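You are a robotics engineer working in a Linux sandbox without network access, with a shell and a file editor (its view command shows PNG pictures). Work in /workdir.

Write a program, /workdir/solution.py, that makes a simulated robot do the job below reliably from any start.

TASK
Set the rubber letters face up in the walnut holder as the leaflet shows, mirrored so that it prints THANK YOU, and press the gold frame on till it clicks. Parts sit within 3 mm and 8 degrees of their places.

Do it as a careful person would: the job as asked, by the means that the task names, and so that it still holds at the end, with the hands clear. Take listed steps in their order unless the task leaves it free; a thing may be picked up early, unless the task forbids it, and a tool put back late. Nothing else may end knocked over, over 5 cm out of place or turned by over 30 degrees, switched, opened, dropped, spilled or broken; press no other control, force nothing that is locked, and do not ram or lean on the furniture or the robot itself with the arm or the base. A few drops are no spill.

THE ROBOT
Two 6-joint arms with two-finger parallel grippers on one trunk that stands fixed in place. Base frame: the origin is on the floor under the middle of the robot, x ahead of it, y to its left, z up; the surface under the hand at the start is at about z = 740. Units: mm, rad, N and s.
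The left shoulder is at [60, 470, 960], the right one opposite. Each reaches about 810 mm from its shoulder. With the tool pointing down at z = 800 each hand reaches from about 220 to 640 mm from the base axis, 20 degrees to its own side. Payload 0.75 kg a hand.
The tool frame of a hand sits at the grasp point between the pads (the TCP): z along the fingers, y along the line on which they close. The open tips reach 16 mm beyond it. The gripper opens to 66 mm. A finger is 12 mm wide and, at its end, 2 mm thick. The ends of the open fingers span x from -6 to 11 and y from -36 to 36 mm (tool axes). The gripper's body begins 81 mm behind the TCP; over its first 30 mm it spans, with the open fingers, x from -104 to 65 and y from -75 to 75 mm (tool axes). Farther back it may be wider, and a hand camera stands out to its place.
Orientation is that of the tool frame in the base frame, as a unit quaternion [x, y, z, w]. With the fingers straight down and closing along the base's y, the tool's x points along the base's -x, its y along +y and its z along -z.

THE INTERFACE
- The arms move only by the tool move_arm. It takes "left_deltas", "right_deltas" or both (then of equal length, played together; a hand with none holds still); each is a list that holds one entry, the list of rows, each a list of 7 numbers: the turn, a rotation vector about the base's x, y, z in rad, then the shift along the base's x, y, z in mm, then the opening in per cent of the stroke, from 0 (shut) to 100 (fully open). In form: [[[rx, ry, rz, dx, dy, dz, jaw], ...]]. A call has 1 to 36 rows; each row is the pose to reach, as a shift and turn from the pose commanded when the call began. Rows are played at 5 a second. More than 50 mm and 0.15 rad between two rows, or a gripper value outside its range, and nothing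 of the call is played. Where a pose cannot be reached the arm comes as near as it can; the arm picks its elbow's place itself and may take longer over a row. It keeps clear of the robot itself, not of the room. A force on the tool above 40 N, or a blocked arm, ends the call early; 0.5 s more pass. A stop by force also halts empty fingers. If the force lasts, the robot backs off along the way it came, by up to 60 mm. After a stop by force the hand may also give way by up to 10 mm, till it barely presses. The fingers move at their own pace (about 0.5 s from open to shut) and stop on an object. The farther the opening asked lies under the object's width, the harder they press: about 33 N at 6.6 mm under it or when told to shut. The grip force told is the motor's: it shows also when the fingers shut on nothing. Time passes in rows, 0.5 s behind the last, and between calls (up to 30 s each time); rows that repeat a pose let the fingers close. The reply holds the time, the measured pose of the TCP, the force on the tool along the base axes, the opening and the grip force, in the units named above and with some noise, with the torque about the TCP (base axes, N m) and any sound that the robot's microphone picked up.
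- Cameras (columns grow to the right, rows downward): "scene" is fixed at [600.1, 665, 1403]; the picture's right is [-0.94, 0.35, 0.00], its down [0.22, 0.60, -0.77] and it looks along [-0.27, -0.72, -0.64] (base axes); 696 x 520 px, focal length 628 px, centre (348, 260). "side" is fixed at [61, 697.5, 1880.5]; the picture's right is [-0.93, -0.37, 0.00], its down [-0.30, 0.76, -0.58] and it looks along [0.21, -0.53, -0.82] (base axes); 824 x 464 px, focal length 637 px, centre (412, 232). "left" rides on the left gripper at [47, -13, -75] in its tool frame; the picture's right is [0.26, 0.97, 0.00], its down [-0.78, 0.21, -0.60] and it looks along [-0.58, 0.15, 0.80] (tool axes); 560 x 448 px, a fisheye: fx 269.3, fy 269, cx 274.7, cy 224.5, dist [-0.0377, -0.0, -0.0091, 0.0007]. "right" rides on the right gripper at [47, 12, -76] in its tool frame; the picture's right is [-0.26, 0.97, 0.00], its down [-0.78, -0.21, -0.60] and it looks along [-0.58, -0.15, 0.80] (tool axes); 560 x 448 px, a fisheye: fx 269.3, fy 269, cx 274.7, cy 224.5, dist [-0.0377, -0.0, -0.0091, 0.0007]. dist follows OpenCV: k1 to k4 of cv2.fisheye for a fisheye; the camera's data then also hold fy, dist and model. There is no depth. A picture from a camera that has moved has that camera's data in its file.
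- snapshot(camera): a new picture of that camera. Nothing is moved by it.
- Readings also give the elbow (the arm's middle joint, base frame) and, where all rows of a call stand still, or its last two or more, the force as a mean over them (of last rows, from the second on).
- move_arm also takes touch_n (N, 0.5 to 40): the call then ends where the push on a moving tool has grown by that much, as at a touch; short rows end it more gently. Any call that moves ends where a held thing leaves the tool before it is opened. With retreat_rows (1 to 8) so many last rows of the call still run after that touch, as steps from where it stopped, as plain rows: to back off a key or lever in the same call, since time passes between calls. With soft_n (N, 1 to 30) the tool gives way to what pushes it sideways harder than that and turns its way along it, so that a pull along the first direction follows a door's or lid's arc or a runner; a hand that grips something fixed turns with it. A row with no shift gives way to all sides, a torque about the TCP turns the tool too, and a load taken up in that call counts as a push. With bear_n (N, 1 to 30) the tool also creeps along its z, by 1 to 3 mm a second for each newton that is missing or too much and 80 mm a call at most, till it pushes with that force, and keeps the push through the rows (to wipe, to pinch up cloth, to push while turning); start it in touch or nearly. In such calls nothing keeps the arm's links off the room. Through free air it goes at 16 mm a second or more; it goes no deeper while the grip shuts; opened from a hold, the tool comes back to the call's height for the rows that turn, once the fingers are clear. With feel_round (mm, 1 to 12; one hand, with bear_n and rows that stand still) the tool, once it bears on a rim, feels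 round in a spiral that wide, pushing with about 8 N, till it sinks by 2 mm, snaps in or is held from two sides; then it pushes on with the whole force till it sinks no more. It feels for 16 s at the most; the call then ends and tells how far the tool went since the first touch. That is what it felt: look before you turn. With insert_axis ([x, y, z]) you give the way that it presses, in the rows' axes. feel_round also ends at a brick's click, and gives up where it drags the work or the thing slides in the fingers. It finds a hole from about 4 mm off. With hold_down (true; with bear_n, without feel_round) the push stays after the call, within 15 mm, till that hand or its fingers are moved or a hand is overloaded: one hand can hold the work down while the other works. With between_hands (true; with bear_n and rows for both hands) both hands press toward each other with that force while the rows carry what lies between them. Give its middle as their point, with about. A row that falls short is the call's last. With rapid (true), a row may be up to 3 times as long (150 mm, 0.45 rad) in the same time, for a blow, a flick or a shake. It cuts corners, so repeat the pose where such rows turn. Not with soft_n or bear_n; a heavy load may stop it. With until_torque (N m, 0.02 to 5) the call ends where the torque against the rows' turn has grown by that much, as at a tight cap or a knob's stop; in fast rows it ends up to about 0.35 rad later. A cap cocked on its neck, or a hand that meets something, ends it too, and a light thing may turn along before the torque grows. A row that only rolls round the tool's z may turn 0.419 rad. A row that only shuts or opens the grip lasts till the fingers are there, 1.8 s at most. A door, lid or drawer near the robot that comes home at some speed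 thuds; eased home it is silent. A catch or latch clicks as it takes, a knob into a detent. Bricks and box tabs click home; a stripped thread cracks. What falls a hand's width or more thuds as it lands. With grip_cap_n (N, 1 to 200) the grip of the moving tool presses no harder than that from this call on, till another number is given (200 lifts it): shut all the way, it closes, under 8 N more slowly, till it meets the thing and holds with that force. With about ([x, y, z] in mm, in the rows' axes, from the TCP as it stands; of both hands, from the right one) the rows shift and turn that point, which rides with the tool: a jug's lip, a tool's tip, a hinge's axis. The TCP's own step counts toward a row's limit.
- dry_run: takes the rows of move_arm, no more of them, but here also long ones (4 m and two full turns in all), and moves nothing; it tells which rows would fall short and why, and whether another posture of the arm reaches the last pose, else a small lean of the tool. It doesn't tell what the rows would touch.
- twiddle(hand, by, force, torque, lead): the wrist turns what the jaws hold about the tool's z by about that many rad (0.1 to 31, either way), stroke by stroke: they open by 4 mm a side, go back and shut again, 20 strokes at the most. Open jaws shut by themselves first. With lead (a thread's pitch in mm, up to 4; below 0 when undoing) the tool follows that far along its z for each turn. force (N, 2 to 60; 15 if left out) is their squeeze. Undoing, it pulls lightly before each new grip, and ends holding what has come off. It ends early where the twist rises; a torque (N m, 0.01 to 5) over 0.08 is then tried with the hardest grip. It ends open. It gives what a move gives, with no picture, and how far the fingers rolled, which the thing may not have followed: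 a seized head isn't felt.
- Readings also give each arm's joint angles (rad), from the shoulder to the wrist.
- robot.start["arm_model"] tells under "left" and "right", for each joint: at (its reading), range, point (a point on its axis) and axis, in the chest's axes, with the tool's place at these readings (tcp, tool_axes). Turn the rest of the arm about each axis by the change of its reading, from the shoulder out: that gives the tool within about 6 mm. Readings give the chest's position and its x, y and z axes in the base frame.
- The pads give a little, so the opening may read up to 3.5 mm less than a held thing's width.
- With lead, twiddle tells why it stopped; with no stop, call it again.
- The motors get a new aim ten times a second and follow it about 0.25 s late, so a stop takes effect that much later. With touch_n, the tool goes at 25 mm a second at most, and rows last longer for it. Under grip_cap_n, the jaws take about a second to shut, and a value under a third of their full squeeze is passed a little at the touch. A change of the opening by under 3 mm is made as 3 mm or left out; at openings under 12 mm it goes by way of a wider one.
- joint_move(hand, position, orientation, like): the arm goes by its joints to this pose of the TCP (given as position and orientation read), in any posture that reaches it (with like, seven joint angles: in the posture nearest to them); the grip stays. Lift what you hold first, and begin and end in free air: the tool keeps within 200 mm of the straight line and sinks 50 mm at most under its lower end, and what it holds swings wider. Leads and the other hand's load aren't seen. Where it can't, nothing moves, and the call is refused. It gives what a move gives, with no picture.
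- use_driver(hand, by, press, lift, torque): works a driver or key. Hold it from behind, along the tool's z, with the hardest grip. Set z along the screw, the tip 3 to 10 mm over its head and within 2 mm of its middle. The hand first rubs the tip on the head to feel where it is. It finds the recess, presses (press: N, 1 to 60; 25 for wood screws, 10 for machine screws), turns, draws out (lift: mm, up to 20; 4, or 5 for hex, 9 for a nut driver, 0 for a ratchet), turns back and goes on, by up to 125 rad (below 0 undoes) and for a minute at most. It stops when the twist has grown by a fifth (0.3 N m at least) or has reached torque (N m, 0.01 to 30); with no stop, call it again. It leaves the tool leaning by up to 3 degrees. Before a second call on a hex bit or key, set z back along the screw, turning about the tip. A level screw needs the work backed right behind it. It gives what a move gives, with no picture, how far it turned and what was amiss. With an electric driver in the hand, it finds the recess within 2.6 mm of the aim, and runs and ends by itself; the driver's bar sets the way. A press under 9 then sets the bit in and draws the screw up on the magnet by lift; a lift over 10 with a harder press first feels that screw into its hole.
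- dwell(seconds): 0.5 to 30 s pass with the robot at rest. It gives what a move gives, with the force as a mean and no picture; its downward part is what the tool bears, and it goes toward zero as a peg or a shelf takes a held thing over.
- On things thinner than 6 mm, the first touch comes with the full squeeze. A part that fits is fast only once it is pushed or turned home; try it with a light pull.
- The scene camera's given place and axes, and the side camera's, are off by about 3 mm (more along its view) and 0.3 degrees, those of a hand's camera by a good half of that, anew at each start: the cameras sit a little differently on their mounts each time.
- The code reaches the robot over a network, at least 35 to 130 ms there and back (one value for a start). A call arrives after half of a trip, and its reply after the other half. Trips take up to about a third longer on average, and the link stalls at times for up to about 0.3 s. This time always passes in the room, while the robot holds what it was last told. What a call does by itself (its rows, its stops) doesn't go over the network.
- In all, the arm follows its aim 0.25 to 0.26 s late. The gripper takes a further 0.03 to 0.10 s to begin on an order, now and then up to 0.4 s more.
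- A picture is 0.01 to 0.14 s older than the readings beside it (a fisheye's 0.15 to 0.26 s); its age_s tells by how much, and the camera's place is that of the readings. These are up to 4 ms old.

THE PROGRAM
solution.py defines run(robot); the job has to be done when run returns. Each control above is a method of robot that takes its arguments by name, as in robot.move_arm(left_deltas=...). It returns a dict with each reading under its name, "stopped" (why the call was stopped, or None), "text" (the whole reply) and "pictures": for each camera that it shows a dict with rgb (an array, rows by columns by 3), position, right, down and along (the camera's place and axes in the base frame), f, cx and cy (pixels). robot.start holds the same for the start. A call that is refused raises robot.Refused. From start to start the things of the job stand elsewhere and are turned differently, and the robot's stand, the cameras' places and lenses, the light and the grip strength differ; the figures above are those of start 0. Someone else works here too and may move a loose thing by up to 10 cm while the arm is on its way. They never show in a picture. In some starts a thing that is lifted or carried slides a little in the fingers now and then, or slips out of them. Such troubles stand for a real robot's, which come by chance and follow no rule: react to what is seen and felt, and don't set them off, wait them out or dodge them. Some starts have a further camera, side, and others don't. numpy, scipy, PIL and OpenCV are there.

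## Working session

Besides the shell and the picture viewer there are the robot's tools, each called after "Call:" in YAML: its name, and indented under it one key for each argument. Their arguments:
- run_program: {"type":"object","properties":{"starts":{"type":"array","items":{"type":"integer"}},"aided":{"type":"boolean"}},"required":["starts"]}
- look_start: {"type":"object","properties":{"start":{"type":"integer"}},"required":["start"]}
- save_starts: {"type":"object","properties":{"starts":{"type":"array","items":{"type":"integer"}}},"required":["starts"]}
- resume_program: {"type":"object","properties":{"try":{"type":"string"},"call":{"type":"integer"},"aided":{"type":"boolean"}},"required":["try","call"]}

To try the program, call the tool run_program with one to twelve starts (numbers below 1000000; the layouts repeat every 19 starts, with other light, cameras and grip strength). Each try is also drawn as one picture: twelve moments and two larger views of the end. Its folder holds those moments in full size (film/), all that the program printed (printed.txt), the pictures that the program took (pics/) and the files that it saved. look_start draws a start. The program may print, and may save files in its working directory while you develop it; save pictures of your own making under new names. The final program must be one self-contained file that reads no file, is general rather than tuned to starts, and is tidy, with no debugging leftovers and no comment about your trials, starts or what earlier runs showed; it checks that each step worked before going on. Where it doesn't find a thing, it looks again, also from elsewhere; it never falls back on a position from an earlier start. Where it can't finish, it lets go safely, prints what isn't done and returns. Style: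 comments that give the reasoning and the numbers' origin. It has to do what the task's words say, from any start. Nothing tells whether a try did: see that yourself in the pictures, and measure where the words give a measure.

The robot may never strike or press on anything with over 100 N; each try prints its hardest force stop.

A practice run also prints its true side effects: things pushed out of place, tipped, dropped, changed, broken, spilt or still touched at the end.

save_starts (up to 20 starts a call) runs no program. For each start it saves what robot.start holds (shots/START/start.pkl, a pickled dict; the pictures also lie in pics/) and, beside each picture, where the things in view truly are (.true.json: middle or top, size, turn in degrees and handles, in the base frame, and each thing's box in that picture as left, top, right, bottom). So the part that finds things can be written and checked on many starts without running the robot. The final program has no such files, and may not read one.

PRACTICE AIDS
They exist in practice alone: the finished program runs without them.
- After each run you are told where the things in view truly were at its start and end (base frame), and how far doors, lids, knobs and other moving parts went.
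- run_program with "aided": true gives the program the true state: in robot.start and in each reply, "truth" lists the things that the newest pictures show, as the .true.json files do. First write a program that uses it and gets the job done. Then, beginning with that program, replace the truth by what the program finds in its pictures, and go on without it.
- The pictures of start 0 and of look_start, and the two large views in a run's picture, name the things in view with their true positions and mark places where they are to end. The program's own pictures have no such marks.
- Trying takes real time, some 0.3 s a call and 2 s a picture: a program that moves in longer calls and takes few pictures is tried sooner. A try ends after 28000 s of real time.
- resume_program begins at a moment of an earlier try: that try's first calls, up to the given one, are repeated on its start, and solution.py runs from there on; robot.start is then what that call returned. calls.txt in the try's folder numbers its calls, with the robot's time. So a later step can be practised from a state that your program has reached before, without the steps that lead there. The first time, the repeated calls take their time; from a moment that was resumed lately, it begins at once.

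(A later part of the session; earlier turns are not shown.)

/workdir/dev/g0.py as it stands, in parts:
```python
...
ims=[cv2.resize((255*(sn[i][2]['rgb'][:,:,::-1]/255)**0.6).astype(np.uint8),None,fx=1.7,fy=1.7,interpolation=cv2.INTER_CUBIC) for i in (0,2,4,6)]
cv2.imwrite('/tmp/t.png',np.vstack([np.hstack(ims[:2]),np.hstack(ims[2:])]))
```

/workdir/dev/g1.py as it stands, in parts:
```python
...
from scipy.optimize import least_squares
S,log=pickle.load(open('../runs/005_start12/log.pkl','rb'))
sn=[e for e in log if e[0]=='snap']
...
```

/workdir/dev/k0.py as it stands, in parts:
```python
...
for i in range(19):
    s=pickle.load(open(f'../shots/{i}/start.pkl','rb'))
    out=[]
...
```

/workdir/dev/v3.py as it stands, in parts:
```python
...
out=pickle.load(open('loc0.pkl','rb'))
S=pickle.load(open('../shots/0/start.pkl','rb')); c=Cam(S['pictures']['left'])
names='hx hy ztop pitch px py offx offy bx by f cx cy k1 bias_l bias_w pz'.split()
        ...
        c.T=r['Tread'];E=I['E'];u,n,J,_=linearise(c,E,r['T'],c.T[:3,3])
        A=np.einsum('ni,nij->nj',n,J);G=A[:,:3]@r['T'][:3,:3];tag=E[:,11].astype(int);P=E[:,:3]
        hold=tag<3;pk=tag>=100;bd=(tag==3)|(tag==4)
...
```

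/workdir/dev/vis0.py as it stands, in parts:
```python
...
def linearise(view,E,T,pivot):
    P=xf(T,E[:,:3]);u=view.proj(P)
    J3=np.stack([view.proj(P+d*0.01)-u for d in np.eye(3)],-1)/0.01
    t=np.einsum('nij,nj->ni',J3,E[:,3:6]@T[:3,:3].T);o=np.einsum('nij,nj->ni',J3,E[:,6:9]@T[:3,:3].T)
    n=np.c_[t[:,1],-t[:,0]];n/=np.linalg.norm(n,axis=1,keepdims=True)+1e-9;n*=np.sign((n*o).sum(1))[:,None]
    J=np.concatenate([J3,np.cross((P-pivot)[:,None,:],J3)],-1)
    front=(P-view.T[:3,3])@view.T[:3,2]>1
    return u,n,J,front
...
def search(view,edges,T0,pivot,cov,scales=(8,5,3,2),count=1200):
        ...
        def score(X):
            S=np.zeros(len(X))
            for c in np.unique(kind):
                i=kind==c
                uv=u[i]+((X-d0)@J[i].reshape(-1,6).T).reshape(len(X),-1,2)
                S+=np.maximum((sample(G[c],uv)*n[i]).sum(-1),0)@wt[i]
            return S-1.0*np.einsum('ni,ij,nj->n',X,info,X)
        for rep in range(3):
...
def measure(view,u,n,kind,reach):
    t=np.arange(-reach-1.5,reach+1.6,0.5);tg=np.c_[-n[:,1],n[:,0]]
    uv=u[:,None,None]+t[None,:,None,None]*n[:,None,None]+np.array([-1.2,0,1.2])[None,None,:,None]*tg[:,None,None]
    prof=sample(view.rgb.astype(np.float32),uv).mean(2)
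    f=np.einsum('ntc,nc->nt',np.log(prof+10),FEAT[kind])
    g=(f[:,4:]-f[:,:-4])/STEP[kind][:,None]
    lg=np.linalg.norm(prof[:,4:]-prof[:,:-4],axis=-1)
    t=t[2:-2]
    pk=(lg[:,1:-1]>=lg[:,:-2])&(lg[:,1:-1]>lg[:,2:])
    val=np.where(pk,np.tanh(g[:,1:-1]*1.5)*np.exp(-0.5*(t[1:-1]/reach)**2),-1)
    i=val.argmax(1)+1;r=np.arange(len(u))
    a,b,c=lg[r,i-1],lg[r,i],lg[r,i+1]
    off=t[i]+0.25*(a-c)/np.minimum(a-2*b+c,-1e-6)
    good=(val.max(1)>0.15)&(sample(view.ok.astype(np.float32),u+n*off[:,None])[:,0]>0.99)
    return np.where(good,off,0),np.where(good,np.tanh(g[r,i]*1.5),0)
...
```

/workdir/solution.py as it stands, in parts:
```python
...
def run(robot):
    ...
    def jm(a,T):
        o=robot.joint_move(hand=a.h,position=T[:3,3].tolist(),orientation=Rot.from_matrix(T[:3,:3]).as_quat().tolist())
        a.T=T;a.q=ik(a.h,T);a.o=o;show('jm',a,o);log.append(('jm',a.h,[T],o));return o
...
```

```bash
mkdir -p /workdir/dev/src; cd /workdir/dev
cat > src/p1_geometry.py <<'EOF'
"""Sets the rubber letters in the walnut holder and presses the gold frame on.

Lengths are in mm, angles in rad. Unless a name says otherwise, places are given in
the board's frame: its origin lies on the table under the middle of the holder, x
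points away from the robot, y runs along the holder to the robot's left, z is up.
"""
import cv2
import numpy as np
from scipy.spatial.transform import Rotation

DEG = np.pi / 180
UP = np.array([0., 0., 1.])
RNG = np.random.default_rng(0)

# Sizes of the kit, as measured on its parts.
TABLE_Z = 740.                      # in the base frame; the hands refine it by sight
BOARD = np.array([120., 270.])      # half sizes
BOARD_TOP = 10.
HOLDER = np.array([22., 112.])
HOLDER_TOP = 40.
POCKET = np.array([12.5, 9.5])
PITCH = 23.


# ---------------------------------------------------------------- poses

def rx(a):
    c, s = np.cos(a), np.sin(a)
    return np.array([[1, 0, 0], [0, c, -s], [0, s, c]])


def ry(a):
    c, s = np.cos(a), np.sin(a)
    return np.array([[c, 0, s], [0, 1, 0], [-s, 0, c]])


def rz(a):
    c, s = np.cos(a), np.sin(a)
    return np.array([[c, -s, 0], [s, c, 0], [0, 0, 1]])


def rot(vector):
    return cv2.Rodrigues(np.array(vector, float))[0]


def rotvec(R):
    return Rotation.from_matrix(R).as_rotvec()


def pose(R=None, p=(0, 0, 0)):
    T = np.eye(4)
    if R is not None:
        T[:3, :3] = R
    T[:3, 3] = p
    return T


def inv(T):
    return pose(T[:3, :3].T, -T[:3, :3].T @ T[:3, 3])


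def apply(T, points):
    return np.asarray(points, float) @ T[:3, :3].T + T[:3, 3]


def shifted(T, shift):
    return pose(T[:3, :3], T[:3, 3] + shift)


def moved(T, step, pivot):
    """T after a step of six numbers: a shift, and a turn about the pivot."""
    R = rot(step[3:])
    return pose(R, pivot + step[:3] - R @ pivot) @ T


def step_between(start, end, pivot):
    """The step that `moved` needs to get from one pose to the other."""
    M = end @ inv(start)
    return np.r_[apply(M, pivot) - pivot, rotvec(M[:3, :3])]


def spread(shift, turn):
    """Covariance of a step from its standard deviations in mm and degrees."""
    return np.diag(np.r_[np.ones(3) * shift, np.ones(3) * turn * DEG] ** 2)


def norm(v):
    return np.linalg.norm(v, axis=-1)


def unit(v):
    return v / (norm(v)[..., None] + 1e-12)


def angle(a, b):
    return np.arccos(np.clip(unit(a) @ unit(b), -1, 1))


def box(low, high, T=None):
    """A box as (pose of its middle, half sizes); its corners are given in frame T."""
    low, high = np.array(low, float), np.array(high, float)
    middle = pose(p=(low + high) / 2)
    return (middle if T is None else T @ middle), (high - low) / 2


def hidden(points, eye, boxes):
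    """Which points lie behind one of the boxes, seen from the eye."""
    hit = np.zeros(len(points), bool)
    for T, half in boxes:
        start = (points - T[:3, 3]) @ T[:3, :3]
        way = (eye - points) @ T[:3, :3] + 1e-9
        a, b = (-half - start) / way, (half - start) / way
        hit |= (np.minimum(np.maximum(a, b).min(1), 1)
                > np.maximum(np.minimum(a, b).max(1), 0))
    return hit


def distance(points, solid):
    """Signed distance of points from a box."""
    T, half = solid
    d = np.abs((points - T[:3, 3]) @ T[:3, :3]) - half
    return norm(np.maximum(d, 0)) + np.minimum(d.max(-1), 0)


EOF
cat > src/p2_fit.py <<'EOF'
# ---------------------------------------------------------------- pictures

# Edges are judged on the logarithm of the colour, so that the light cancels out.
# BRIGHT parts the walnut from what is round it, WARM (red over blue) the board from
# the table, GOLD (green over blue) the frame from the board. ANY takes a change of
# colour in either sense, for the pale blocks, which stand before all of these.
BRIGHT, WARM, GOLD, ANY = range(4)
FEATURES = np.array([[1 / 3, 1 / 3, 1 / 3], [1, 0, -1], [0, 1, -1]], np.float32)
CONTRAST = np.array([0.25, 0.25, 0.35, 0.10], np.float32)    # that of a clear edge


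def sample(image, uv):
    """Bilinear values of an image at any array of pixel places; zero outside it."""
    flat = uv.reshape(-1, 2).astype(np.float32)
    grid = np.r_[flat, np.zeros((1024 - len(flat) % 1024, 2), np.float32)]
    values = cv2.remap(image, grid.reshape(-1, 1024, 2), None, cv2.INTER_LINEAR)
    return values.reshape(len(grid), -1)[:len(flat)].reshape(uv.shape[:-1] + image.shape[2:])


def blur(image, sigma):
    return cv2.GaussianBlur(image, (0, 0), sigma)


def slopes(image):
    return cv2.Sobel(image, -1, 1, 0) / 8, cv2.Sobel(image, -1, 0, 1) / 8


class Lens:
    """Maps between points in a camera's frame and its pixels."""

    def __init__(self, picture):
        self.f = np.array([picture["f"], picture.get("fy", picture["f"])])
        self.centre = np.array([picture["cx"], picture["cy"]])
        self.dist = picture.get("dist")
        self.size = np.array(picture["rgb"].shape[1::-1])

    def stretch(self, theta):
        t, k = theta * theta, self.dist
        return 1 + t * (k[0] + t * (k[1] + t * (k[2] + t * k[3])))

    def pixels(self, X):
        if self.dist is None:
            return X[..., :2] / np.maximum(X[..., 2:], 1) * self.f + self.centre
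        r = np.hypot(X[..., 0], X[..., 1]) + 1e-9
        theta = np.minimum(np.arctan2(r, X[..., 2]), 1.5)
        return X[..., :2] * (theta * self.stretch(theta) / r)[..., None] * self.f + self.centre

    def rays(self, uv):
        x = (np.asarray(uv, float) - self.centre) / self.f
        if self.dist is None:
            return unit(np.concatenate([x, np.ones_like(x[..., :1])], -1))
        r = theta = norm(x)
        for _ in range(8):
            theta = r / self.stretch(theta)
        return np.concatenate([unit(x) * np.sin(theta)[..., None], np.cos(theta)[..., None]], -1)

    def frame_mask(self):
        """The pixels that show the room: a fisheye's picture is a disc."""
        mask = np.zeros(self.size[::-1], np.float32)
        mask[3:-3, 3:-3] = 1
        if self.dist is not None:
            v, u = np.indices(mask.shape)
            mask[np.hypot(u - self.centre[0], v - self.centre[1]) > self.size[0] / 2 - 9] = 0
        return mask


def camera_pose(picture):
    axes = np.array([picture["right"], picture["down"], picture["along"]]).T
    return pose(Rotation.from_matrix(axes).as_matrix(), picture["position"])


class View:
    """A picture, the pose T of its camera, and a mask of the pixels that count."""

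    def __init__(self, picture, T):
        self.lens = Lens(picture)
        self.T = T
        self.rgb = picture["rgb"].astype(np.float32)
        self.log = np.log(self.rgb + 10)        # the 10 keeps the grain of black down
        self.mask = self.lens.frame_mask()
        self.fields = {}

    @property
    def eye(self):
        return self.T[:3, 3]

    def project(self, points):
        return self.lens.pixels((points - self.eye) @ self.T[:3, :3])

    def sees(self, points):
        return sample(self.mask, self.project(points)) > 0.99

    def on_plane(self, uv, z):
        rays = self.lens.rays(uv) @ self.T[:3, :3].T
        return self.eye + rays * ((z - self.eye[2]) / np.minimum(rays[..., 2], -1e-3))[..., None]

    def field(self, kind, sigma):
        """Edge vectors of one kind, about 1 long on a clear edge, spread over sigma
        pixels. For ANY the angle is doubled, so that the sense drops out."""
        if (kind, 0) not in self.fields:
            if kind == ANY:
                gx, gy = slopes(blur(self.log, 0.7))
                a, b = (gx * gx - gy * gy).mean(2), 2 * (gx * gy).mean(2)
                size = np.sqrt(np.hypot(a, b))
            else:
                a, b = slopes(blur(self.log @ FEATURES[kind], 1.0))
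                size = np.hypot(a, b)
            size = (size * 3.5 / CONTRAST[kind]) ** 2       # an edge is 3.5 pixels wide
            scale = size / (1 + size) * self.mask / (np.hypot(a, b) + 1e-9)
            self.fields[kind, 0] = np.dstack([a * scale, b * scale])
        if (kind, sigma) not in self.fields:
            spread_out = blur(self.fields[kind, 0], sigma)
            self.fields[kind, sigma] = spread_out * np.float32(np.hypot(1, sigma / 1.8))
        return self.fields[kind, sigma]


# ---------------------------------------------------------------- fitting outlines

# An outline is an array with a row for each sample along a thing's edges: the point,
# the edge's direction, the side on which the feature is higher, its kind, a weight.
POINT, ALONG, SIDE, KIND, WEIGHT = slice(0, 3), slice(3, 6), slice(6, 9), 9, 10


def edge(a, b, side, kind, gap, weight=1., trim=1.2):
    """Samples about `gap` apart from a to b, kept `trim` away from the corners."""
    a, b = np.array(a, float), np.array(b, float)
    length = norm(b - a)
    count = max(1, round((length - 2 * trim) / gap))
    s = trim + (np.arange(count) + 0.5) / count * (length - 2 * trim)
    along = (b - a) / length
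    return np.c_[a + s[:, None] * along, np.tile(np.r_[along, side, kind, weight], (count, 1))]


def box_outline(low, high, eye, kind, sense, gap, foot=1., crease=0.):
    """The silhouette of a box; sense is 1 where the feature is higher outside. Its
    foot edges, and the creases under its lit top, get weights of their own."""
    ends = np.array([low, high], float)
    rows = []
    for axis in range(3):
        i, j = (axis + 1) % 3, (axis + 2) % 3
        for a, b in ((0, 0), (0, 1), (1, 0), (1, 1)):
            start, out = ends[0].copy(), np.zeros(3)
            start[i], start[j], out[i], out[j] = ends[a, i], ends[b, j], 2 * a - 1, 2 * b - 1
            end = start.copy()
            end[axis] = high[axis]
            facing = (eye - start) * out > 0
            if facing[i] != facing[j]:
                rows.append(edge(start, end, out * sense, kind, gap,
                                 foot if out[2] < 0 else 1.))
            elif facing[i] and crease and out[2] > 0:
                rows.append(edge(start, end, UP - out, BRIGHT, gap, crease))
    return np.concatenate(rows)


def linearise(view, outline, T, pivot):
    """Pixels, their normals, their derivatives by a step of T, and pixels per mm."""
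    points = apply(T, outline[:, POINT])
    uv = view.project(points)
    J = np.stack([view.project(points + d * 0.01) - uv for d in np.eye(3)], -1) / 0.01
    along = np.einsum("nij,nj->ni", J, outline[:, ALONG] @ T[:3, :3].T)
    side = np.einsum("nij,nj->ni", J, outline[:, SIDE] @ T[:3, :3].T)
    normal = unit(np.c_[along[:, 1], -along[:, 0]])
    normal *= np.where((normal * side).sum(1) < 0, -1, 1)[:, None]
    return uv, normal, np.concatenate([J, np.cross((points - pivot)[:, None], J)], -1), norm(along)


def response(view, uv, normal, kind, sigma):
    """How well the picture's edges agree with samples of one kind, from 0 to 1."""
    if kind == ANY:
        x, y = normal[..., 0], normal[..., 1]
        normal = np.stack([x * x - y * y, 2 * x * y], -1)
    return np.maximum((sample(view.field(kind, sigma), uv) * normal).sum(-1), 0)


def search(view, outline_at, start, pivot, cov, sigmas=(8, 5, 3, 2), count=600):
    """The pose near `start` whose outline best meets the picture's edges: random
    steps drawn from cov, the best of which are bred on ever sharper edges."""
    info = np.linalg.inv(cov)
    steps, T = np.zeros((1, 6)), start
    for level, sigma in enumerate(sigmas):
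        outline = outline_at(T, view.eye)
        uv, normal, J, scale = linearise(view, outline, T, pivot)
        near = np.flatnonzero((np.abs(uv - view.lens.size / 2) < view.lens.size / 2 + 15).all(1))
        if len(near) < 8:
            return T
        near = RNG.permutation(near)[:300]
        outline, uv, normal, J = outline[near], uv[near], normal[near], J[near]
        weight = outline[:, WEIGHT] * np.minimum(scale[near], 1)
        here = step_between(start, T, pivot)
        across = np.einsum("ni,nij->nj", normal, J)
        metric = across.T @ across / len(across)
        for turn, reach in enumerate((0.8, 0.8, 0.4)):
            if level == turn == 0:
                new = RNG.multivariate_normal(np.zeros(6), cov, 5 * count)
            else:
                jitter = np.linalg.inv(2 * info + metric / (sigma * reach) ** 2)
                new = (steps[RNG.integers(len(steps), size=count)]
                       + RNG.normal(size=(count, 6)) @ np.linalg.cholesky(jitter).T)
            steps = np.r_[steps, new]
            score = -0.5 * np.einsum("ni,ij,nj->n", steps, info, steps)
            for kind in np.unique(outline[:, KIND]).astype(int):
                i = outline[:, KIND] == kind
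                shift = ((steps - here) @ J[i].reshape(-1, 6).T).reshape(len(steps), -1, 2)
                score += response(view, uv[i] + shift, normal[i], kind, sigma) @ weight[i]
            steps = steps[np.argsort(-score)[:20]]
        T = moved(start, steps[0], pivot)
    return T


def find_edges(view, uv, normal, kinds, reach):
    """Offset along each normal to the nearest fitting edge, and its clarity (0 to 1)."""
    t = np.arange(-reach - 1.5, reach + 1.6, 0.5)
    along = np.c_[-normal[:, 1], normal[:, 0]]
    profile = sum(sample(view.rgb, (uv + s * along)[:, None] + t[:, None] * normal[:, None])
                  for s in (-1.2, 0, 1.2)) / 3
    log = np.log(profile + 10)
    change = log[:, 4:] - log[:, :-4]
    signed = np.einsum("ntc,nc->nt", change, FEATURES[np.minimum(kinds, GOLD)])
    signed = np.where((kinds == ANY)[:, None], norm(change) / 3 ** 0.5, signed)
    clarity = np.tanh(1.5 * signed / CONTRAST[kinds][:, None])
    # The blur mixes plain colours, not logarithms: the edge lies at their steepest.
    steep, t = norm(profile[:, 4:] - profile[:, :-4]), t[2:-2]
    peak = (steep[:, 1:-1] >= steep[:, :-2]) & (steep[:, 1:-1] > steep[:, 2:])
    merit = np.where(peak, (clarity * np.exp(-0.5 * (t / reach) ** 2))[:, 1:-1], -1)
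    rows, best = np.arange(len(uv)), merit.argmax(1) + 1
    a, b, c = (steep[rows, best + k] for k in (-1, 0, 1))
    good = merit.max(1) > 0.15
    offset = np.where(good, t[best] + 0.25 * (a - c) / np.minimum(a - 2 * b + c, -1e-6), 0)
    good &= sample(view.mask, uv + normal * offset[:, None]) > 0.99
    return offset, np.where(good, clarity[rows, best], 0)


class Fit:
    """A fitted pose T; `info` is what the pictures tell about a step from it, `seen`
    the weight of the outline in view and `share` the part of that found there."""

    def __init__(self, T, info, seen, share):
        self.T, self.info, self.seen, self.share = T, info, seen, share


def refine(views, outline_at, T, start, pivot, cov, reaches=(4, 3, 2, 2)):
    """Robust least squares from T on edges found to a fraction of a pixel, with a
    prior of covariance cov about `start`."""
    prior = np.linalg.inv(cov)
    for reach in reaches:
        parts = []
        for view in views:
            outline = outline_at(T, view.eye)
            outline = outline[view.sees(apply(T, outline[:, POINT]))]
            if len(outline):
                uv, normal, J, scale = linearise(view, outline, T, pivot)
                offset, clarity = find_edges(view, uv, normal, outline[:, KIND].astype(int), reach)
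                parts.append(np.c_[np.einsum("ni,nij->nj", normal, J), offset, clarity,
                                   outline[:, WEIGHT] * np.minimum(scale, 1)])
        if not parts:
            return Fit(T, np.zeros((6, 6)), 0., 0.)
        rows = np.concatenate(parts)
        A, (offset, clarity, weight) = rows[:, :6], rows[:, 6:].T
        pull, step = prior @ step_between(start, T, pivot), np.zeros(6)
        for _ in range(5):
            agree = clarity / (1 + ((offset - A @ step) / (0.4 * reach)) ** 2) ** 2
            weighted = A.T * (agree * weight)
            step = np.linalg.solve(weighted @ A + prior, weighted @ offset - pull)
        T = moved(T, step, pivot)
    return Fit(T, weighted @ A, weight.sum(), agree @ weight / (weight.sum() + 1e-9))


EOF
cat > build.py <<'EOF'
import glob,sys
parts=sorted(glob.glob('/workdir/dev/src/p*.py'))
src=''.join(open(p).read() for p in parts)
open('/workdir/dev/core.py','w').write(src)
if len(sys.argv)>1:
    extra='' if sys.argv[1]=='final' else ''.join('\n'+open('/workdir/dev/'+a).read() for a in sys.argv[1:])
    open('/workdir/solution.py','w').write(src.rstrip('\n')+'\n'+extra)
EOF
python3 build.py
cat > g2.py <<'EOF'
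from core import *
import pickle
np.set_printoptions(precision=2,suppress=True,linewidth=170)
MOUNT={}
for h,p,r,a in (('left',[47.2,-12.4,-75.9],[0.256,0.9667,0],[-0.5763,0.1533,0.8027]),('right',[47.1,12.3,-75.2],[-0.256,0.9667,0],[-0.5765,-0.153,0.8027])):
    MOUNT[h]=pose(Rotation.from_matrix(np.array([r,np.cross(a,r),a]).T).as_matrix(),p)
# finger polylines: x, y beyond half width, z
G=np.array([[2.3,-.3,14],[-23,6.5,-49],[9.4,0,16],[9.4,1.5,16],[19,17,-30]],float)
def outl(G,w):
    rows=[];idx=[]
    for s in (-1,1):
        P=(G+[0,w/2,0])*[1,s,1]
        for k,(a,b,side) in enumerate(((0,1,[-1,-s,0]),(0,2,[0,-s,1]),(3,4,[1,s,0]))):
            e=edge(P[a],P[b],side,BRIGHT,1.5 if k!=1 else .7,trim=1); rows.append(e)
            f=norm(e[:,:3]-P[a])/norm(P[b]-P[a]); idx+=[(a,b,x,s) for x in f]
    return np.concatenate(rows),np.array(idx)
V=[]
for i in range(19):
    S=pickle.load(open(f'../shots/{i}/start.pkl','rb'))
    for h in ('left','right'): V.append([View(S['pictures'][h],MOUNT[h]),h,np.eye(4),S[h+'_width']])
S,log=pickle.load(open('../runs/005_start12/log.pkl','rb'))
for it in range(8):
    HH=np.eye(15)*0.3;bb=np.zeros(15);sh=[]
    for e in V:
        v,h,T,w=e; cov=spread(1.5,0.17); o,idx=outl(G,66)
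        if it<3: T=search(v,lambda T,e:o,np.eye(4),v.eye,cov,sigmas=(5,3,2),count=200)
        f=refine([v],lambda T,e:o,T,np.eye(4),v.eye,cov); e[2]=T=f.T; sh.append(f.share)
        uv,n,J,sc=linearise(v,o,T,v.eye); reach=6 if it<4 else 2; off,cl=find_edges(v,uv,n,o[:,KIND].astype(int),reach)
        A=np.einsum('ni,nij->nj',n,J);w_=cl/(1+(off/(reach*.5))**2)**2
        B=np.zeros((len(o),15))
        for r,(a,b,x,s) in enumerate(idx):
            B[r,int(a)*3:int(a)*3+3]+=A[r,:3]*[1,s,1]*(1-x);B[r,int(b)*3:int(b)*3+3]+=A[r,:3]*[1,s,1]*x
        P=np.linalg.inv(cov);Haa=(A.T*w_)@A+P;Hab=(A.T*w_)@B;K=np.linalg.solve(Haa,Hab).T
        HH+=(B.T*w_)@B-K@Hab;bb+=(B.T*w_)@off-K@((A.T*w_)@off-P@step_between(np.eye(4),T,v.eye))
    G=G+np.linalg.solve(HH+np.eye(15)*3,bb).reshape(5,3)
    print(np.mean(sh),np.min(sh))
print(G)
d=np.array([step_between(np.eye(4),e[2],e[0].eye) for e in V]);d[:,3:]/=DEG
print(d[::2].mean(0),d[1::2].mean(0),d.std(0));print(d[[14,15,24,25,34,35,4,5]])
ims=[]
for e in V[:2]:
    v=e[0];im=cv2.resize(v.rgb[:,:,::-1].astype(np.uint8),None,fx=2,fy=2)
    for u in v.project(apply(e[2],o[:,:3])): cv2.circle(im,tuple((u*2+.5).round().astype(int).tolist()),1,(0,255,0),-1)
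    ims.append(im[220:,100:-100])
cv2.imwrite('/tmp/t.png',np.hstack(ims))
EOF
python3 g2.py
```

```text
0.5501879645923707 0.45223519092346764
0.8560458455369421 0.7595266979835407
0.8901048579447144 0.7843158272478388
0.8894820531167653 0.7804129991111204
0.8896970219775294 0.7782480643509866
0.8903503321608937 0.7802698064970016
0.8906417584074369 0.7781554896619599
0.8905643925609124 0.7777826708100113
[[ -0.13  -0.95  13.6 ]
 [-22.34   5.11 -48.97]
 [  9.72  -0.88  13.67]
 [  8.61   1.54  15.65]
 [ 18.    19.3  -29.18]]
[-0.08 -0.73 -0.39  0.05 -0.02  0.03] [ 0.09 -0.    0.37  0.03  0.02  0.01] [1.34 0.87 1.7  0.09 0.06 0.08]
[[ 0.89 -2.9  -1.65  0.22  0.07  0.04]
 [-2.48  0.29  1.33 -0.08 -0.08  0.13]
 [-0.15 -0.45 -0.27  0.16 -0.1  -0.03]
 [ 1.07 -0.26 -0.61  0.13  0.03 -0.03]
 [ 0.06 -0.49 -1.03  0.02 -0.04  0.01]
 [ 1.95 -0.08 -1.42  0.02  0.14  0.09]
 [-3.11 -0.92  0.79 -0.07 -0.11  0.18]
 [-0.18 -0.49 -1.53  0.07  0.01 -0.08]]
```

View /tmp/t.png

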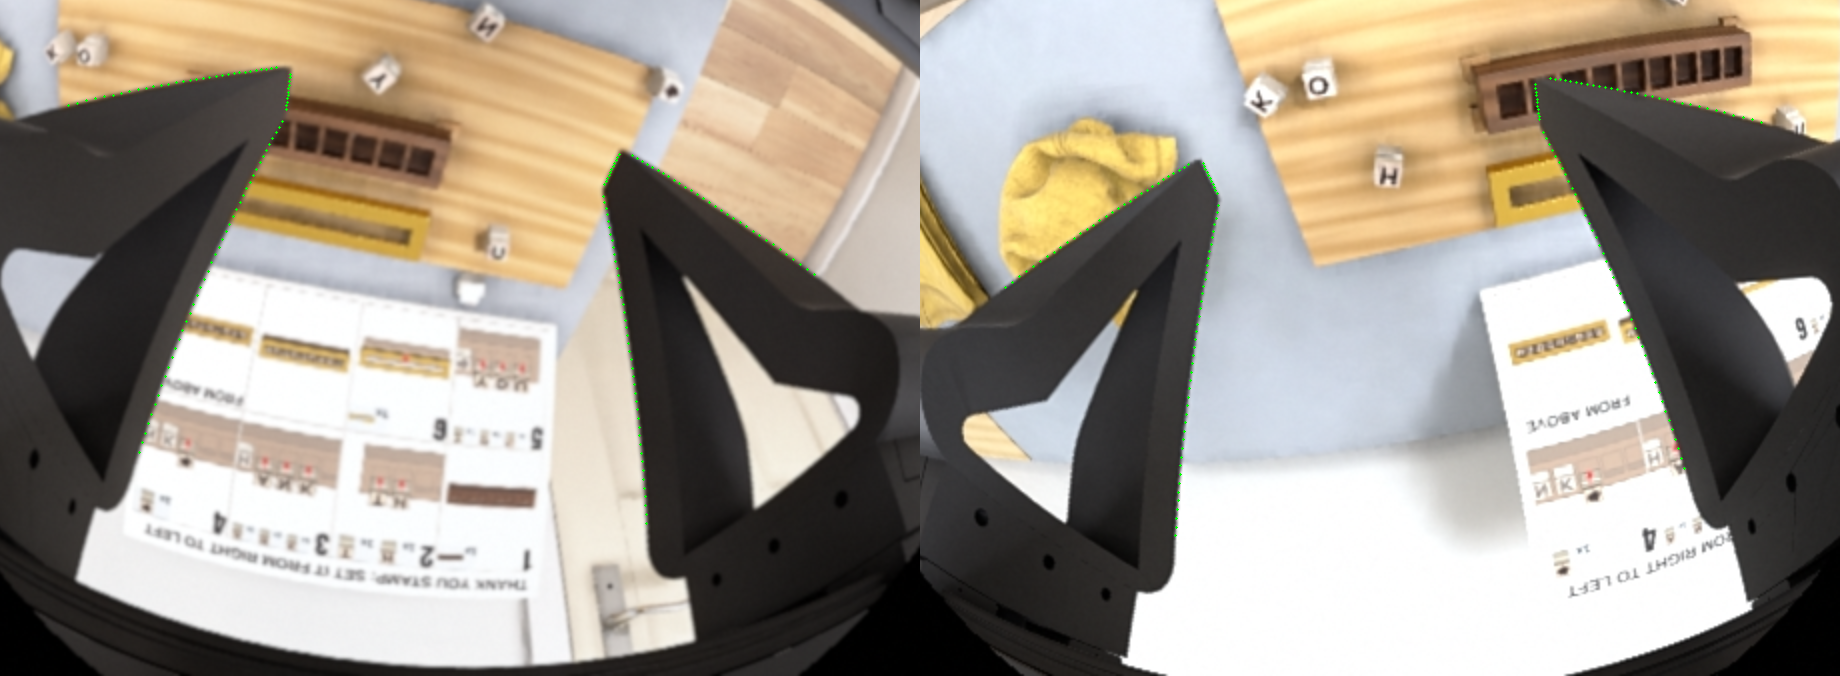

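```bash
cd /workdir; ls -la dev dev/src runs; cat dev/build.py; cat dev/src/p1_geometry.py
```

```text
dev:
total 13080
drwxr-xr-x 4 agent agent     4096 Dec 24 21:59 .
drwxr-xr-x 7 agent agent     4096 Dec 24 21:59 ..
drwxr-xr-x 2 agent agent     4096 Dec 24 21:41 __pycache__
-rw-r--r-- 1 agent agent     4021 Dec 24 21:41 base0.py
-rw-r--r-- 1 agent agent      354 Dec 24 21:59 build.py
-rw-r--r-- 1 agent agent    15874 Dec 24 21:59 core.py
-rw-r--r-- 1 agent agent      712 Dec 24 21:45 f0.py
-rw-r--r-- 1 agent agent     1534 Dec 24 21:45 f1.py
-rw-r--r-- 1 agent agent      338 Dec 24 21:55 g0.py
-rw-r--r-- 1 agent agent     2309 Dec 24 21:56 g1.py
-rw-r--r-- 1 agent agent     2521 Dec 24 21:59 g2.py
-rw-r--r-- 1 agent agent     1552 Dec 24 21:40 k0.py
-rw-r--r-- 1 agent agent 13301100 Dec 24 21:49 loc0.pkl
drwxr-xr-x 2 agent agent     4096 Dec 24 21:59 src
-rw-r--r-- 1 agent agent      801 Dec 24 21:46 v0.py
-rw-r--r-- 1 agent agent     1277 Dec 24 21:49 v1.py
-rw-r--r-- 1 agent agent     2481 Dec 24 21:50 v2.py
-rw-r--r-- 1 agent agent     1520 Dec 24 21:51 v3.py
-rw-r--r-- 1 agent agent     7343 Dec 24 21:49 vis0.py

dev/src:
total 28
drwxr-xr-x 2 agent agent  4096 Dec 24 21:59 .
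drwxr-xr-x 4 agent agent  4096 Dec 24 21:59 ..
-rw-r--r-- 1 agent agent  3336 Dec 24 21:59 p1_geometry.py
-rw-r--r-- 1 agent agent 12538 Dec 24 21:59 p2_fit.py

runs:
total 36
drwxr-xr-x 9 agent agent 4096 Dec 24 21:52 .
drwxr-xr-x 7 agent agent 4096 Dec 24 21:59 ..
drwxr-xr-x 3 agent agent 4096 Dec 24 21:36 002_start12
drwxr-xr-x 4 agent agent 4096 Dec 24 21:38 003_start12
drwxr-xr-x 4 agent agent 4096 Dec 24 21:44 004_start12
drwxr-xr-x 4 agent agent 4096 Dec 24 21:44 004_start17
drwxr-xr-x 4 agent agent 4096 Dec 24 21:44 004_start2
drwxr-xr-x 4 agent agent 4096 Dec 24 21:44 004_start7
drwxr-xr-x 4 agent agent 4096 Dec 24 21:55 005_start12
import glob,sys
parts=sorted(glob.glob('/workdir/dev/src/p*.py'))
src=''.join(open(p).read() for p in parts)
open('/workdir/dev/core.py','w').write(src)
if len(sys.argv)>1:
    extra='' if sys.argv[1]=='final' else ''.join('\n'+open('/workdir/dev/'+a).read() for a in sys.argv[1:])
    open('/workdir/solution.py','w').write(src.rstrip('\n')+'\n'+extra)
"""Sets the rubber letters in the walnut holder and presses the gold frame on.

Lengths are in mm, angles in rad. Unless a name says otherwise, places are given in
the board's frame: its origin lies on the table under the middle of the holder, x
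points away from the robot, y runs along the holder to the robot's left, z is up.
"""
import cv2
import numpy as np
from scipy.spatial.transform import Rotation

DEG = np.pi / 180
UP = np.array([0., 0., 1.])
RNG = np.random.default_rng(0)

# Sizes of the kit, as measured on its parts.
TABLE_Z = 740.                      # in the base frame; the hands refine it by sight
BOARD = np.array([120., 270.])      # half sizes
BOARD_TOP = 10.
HOLDER = np.array([22., 112.])
HOLDER_TOP = 40.
POCKET = np.array([12.5, 9.5])
PITCH = 23.


# ---------------------------------------------------------------- poses

def rx(a):
    c, s = np.cos(a), np.sin(a)
    return np.array([[1, 0, 0], [0, c, -s], [0, s, c]])


def ry(a):
    c, s = np.cos(a), np.sin(a)
    return np.array([[c, 0, s], [0, 1, 0], [-s, 0, c]])


def rz(a):
    c, s = np.cos(a), np.sin(a)
    return np.array([[c, -s, 0], [s, c, 0], [0, 0, 1]])


def rot(vector):
    return cv2.Rodrigues(np.array(vector, float))[0]


def rotvec(R):
    return Rotation.from_matrix(R).as_rotvec()


def pose(R=None, p=(0, 0, 0)):
    T = np.eye(4)
    if R is not None:
        T[:3, :3] = R
    T[:3, 3] = p
    return T


def inv(T):
    return pose(T[:3, :3].T, -T[:3, :3].T @ T[:3, 3])


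def apply(T, points):
    return np.asarray(points, float) @ T[:3, :3].T + T[:3, 3]


def shifted(T, shift):
    return pose(T[:3, :3], T[:3, 3] + shift)


def moved(T, step, pivot):
    """T after a step of six numbers: a shift, and a turn about the pivot."""
    R = rot(step[3:])
    return pose(R, pivot + step[:3] - R @ pivot) @ T


def step_between(start, end, pivot):
    """The step that `moved` needs to get from one pose to the other."""
    M = end @ inv(start)
    return np.r_[apply(M, pivot) - pivot, rotvec(M[:3, :3])]


def spread(shift, turn):
    """Covariance of a step from its standard deviations in mm and degrees."""
    return np.diag(np.r_[np.ones(3) * shift, np.ones(3) * turn * DEG] ** 2)


def norm(v):
    return np.linalg.norm(v, axis=-1)


def unit(v):
    return v / (norm(v)[..., None] + 1e-12)


def angle(a, b):
    return np.arccos(np.clip(unit(a) @ unit(b), -1, 1))


def box(low, high, T=None):
    """A box as (pose of its middle, half sizes); its corners are given in frame T."""
    low, high = np.array(low, float), np.array(high, float)
    middle = pose(p=(low + high) / 2)
    return (middle if T is None else T @ middle), (high - low) / 2


def hidden(points, eye, boxes):
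    """Which points lie behind one of the boxes, seen from the eye."""
    hit = np.zeros(len(points), bool)
    for T, half in boxes:
        start = (points - T[:3, 3]) @ T[:3, :3]
        way = (eye - points) @ T[:3, :3] + 1e-9
        a, b = (-half - start) / way, (half - start) / way
        hit |= (np.minimum(np.maximum(a, b).min(1), 1)
                > np.maximum(np.minimum(a, b).max(1), 0))
    return hit


def distance(points, solid):
    """Signed distance of points from a box."""
    T, half = solid
    d = np.abs((points - T[:3, 3]) @ T[:3, :3]) - half
    return norm(np.maximum(d, 0)) + np.minimum(d.max(-1), 0)
```

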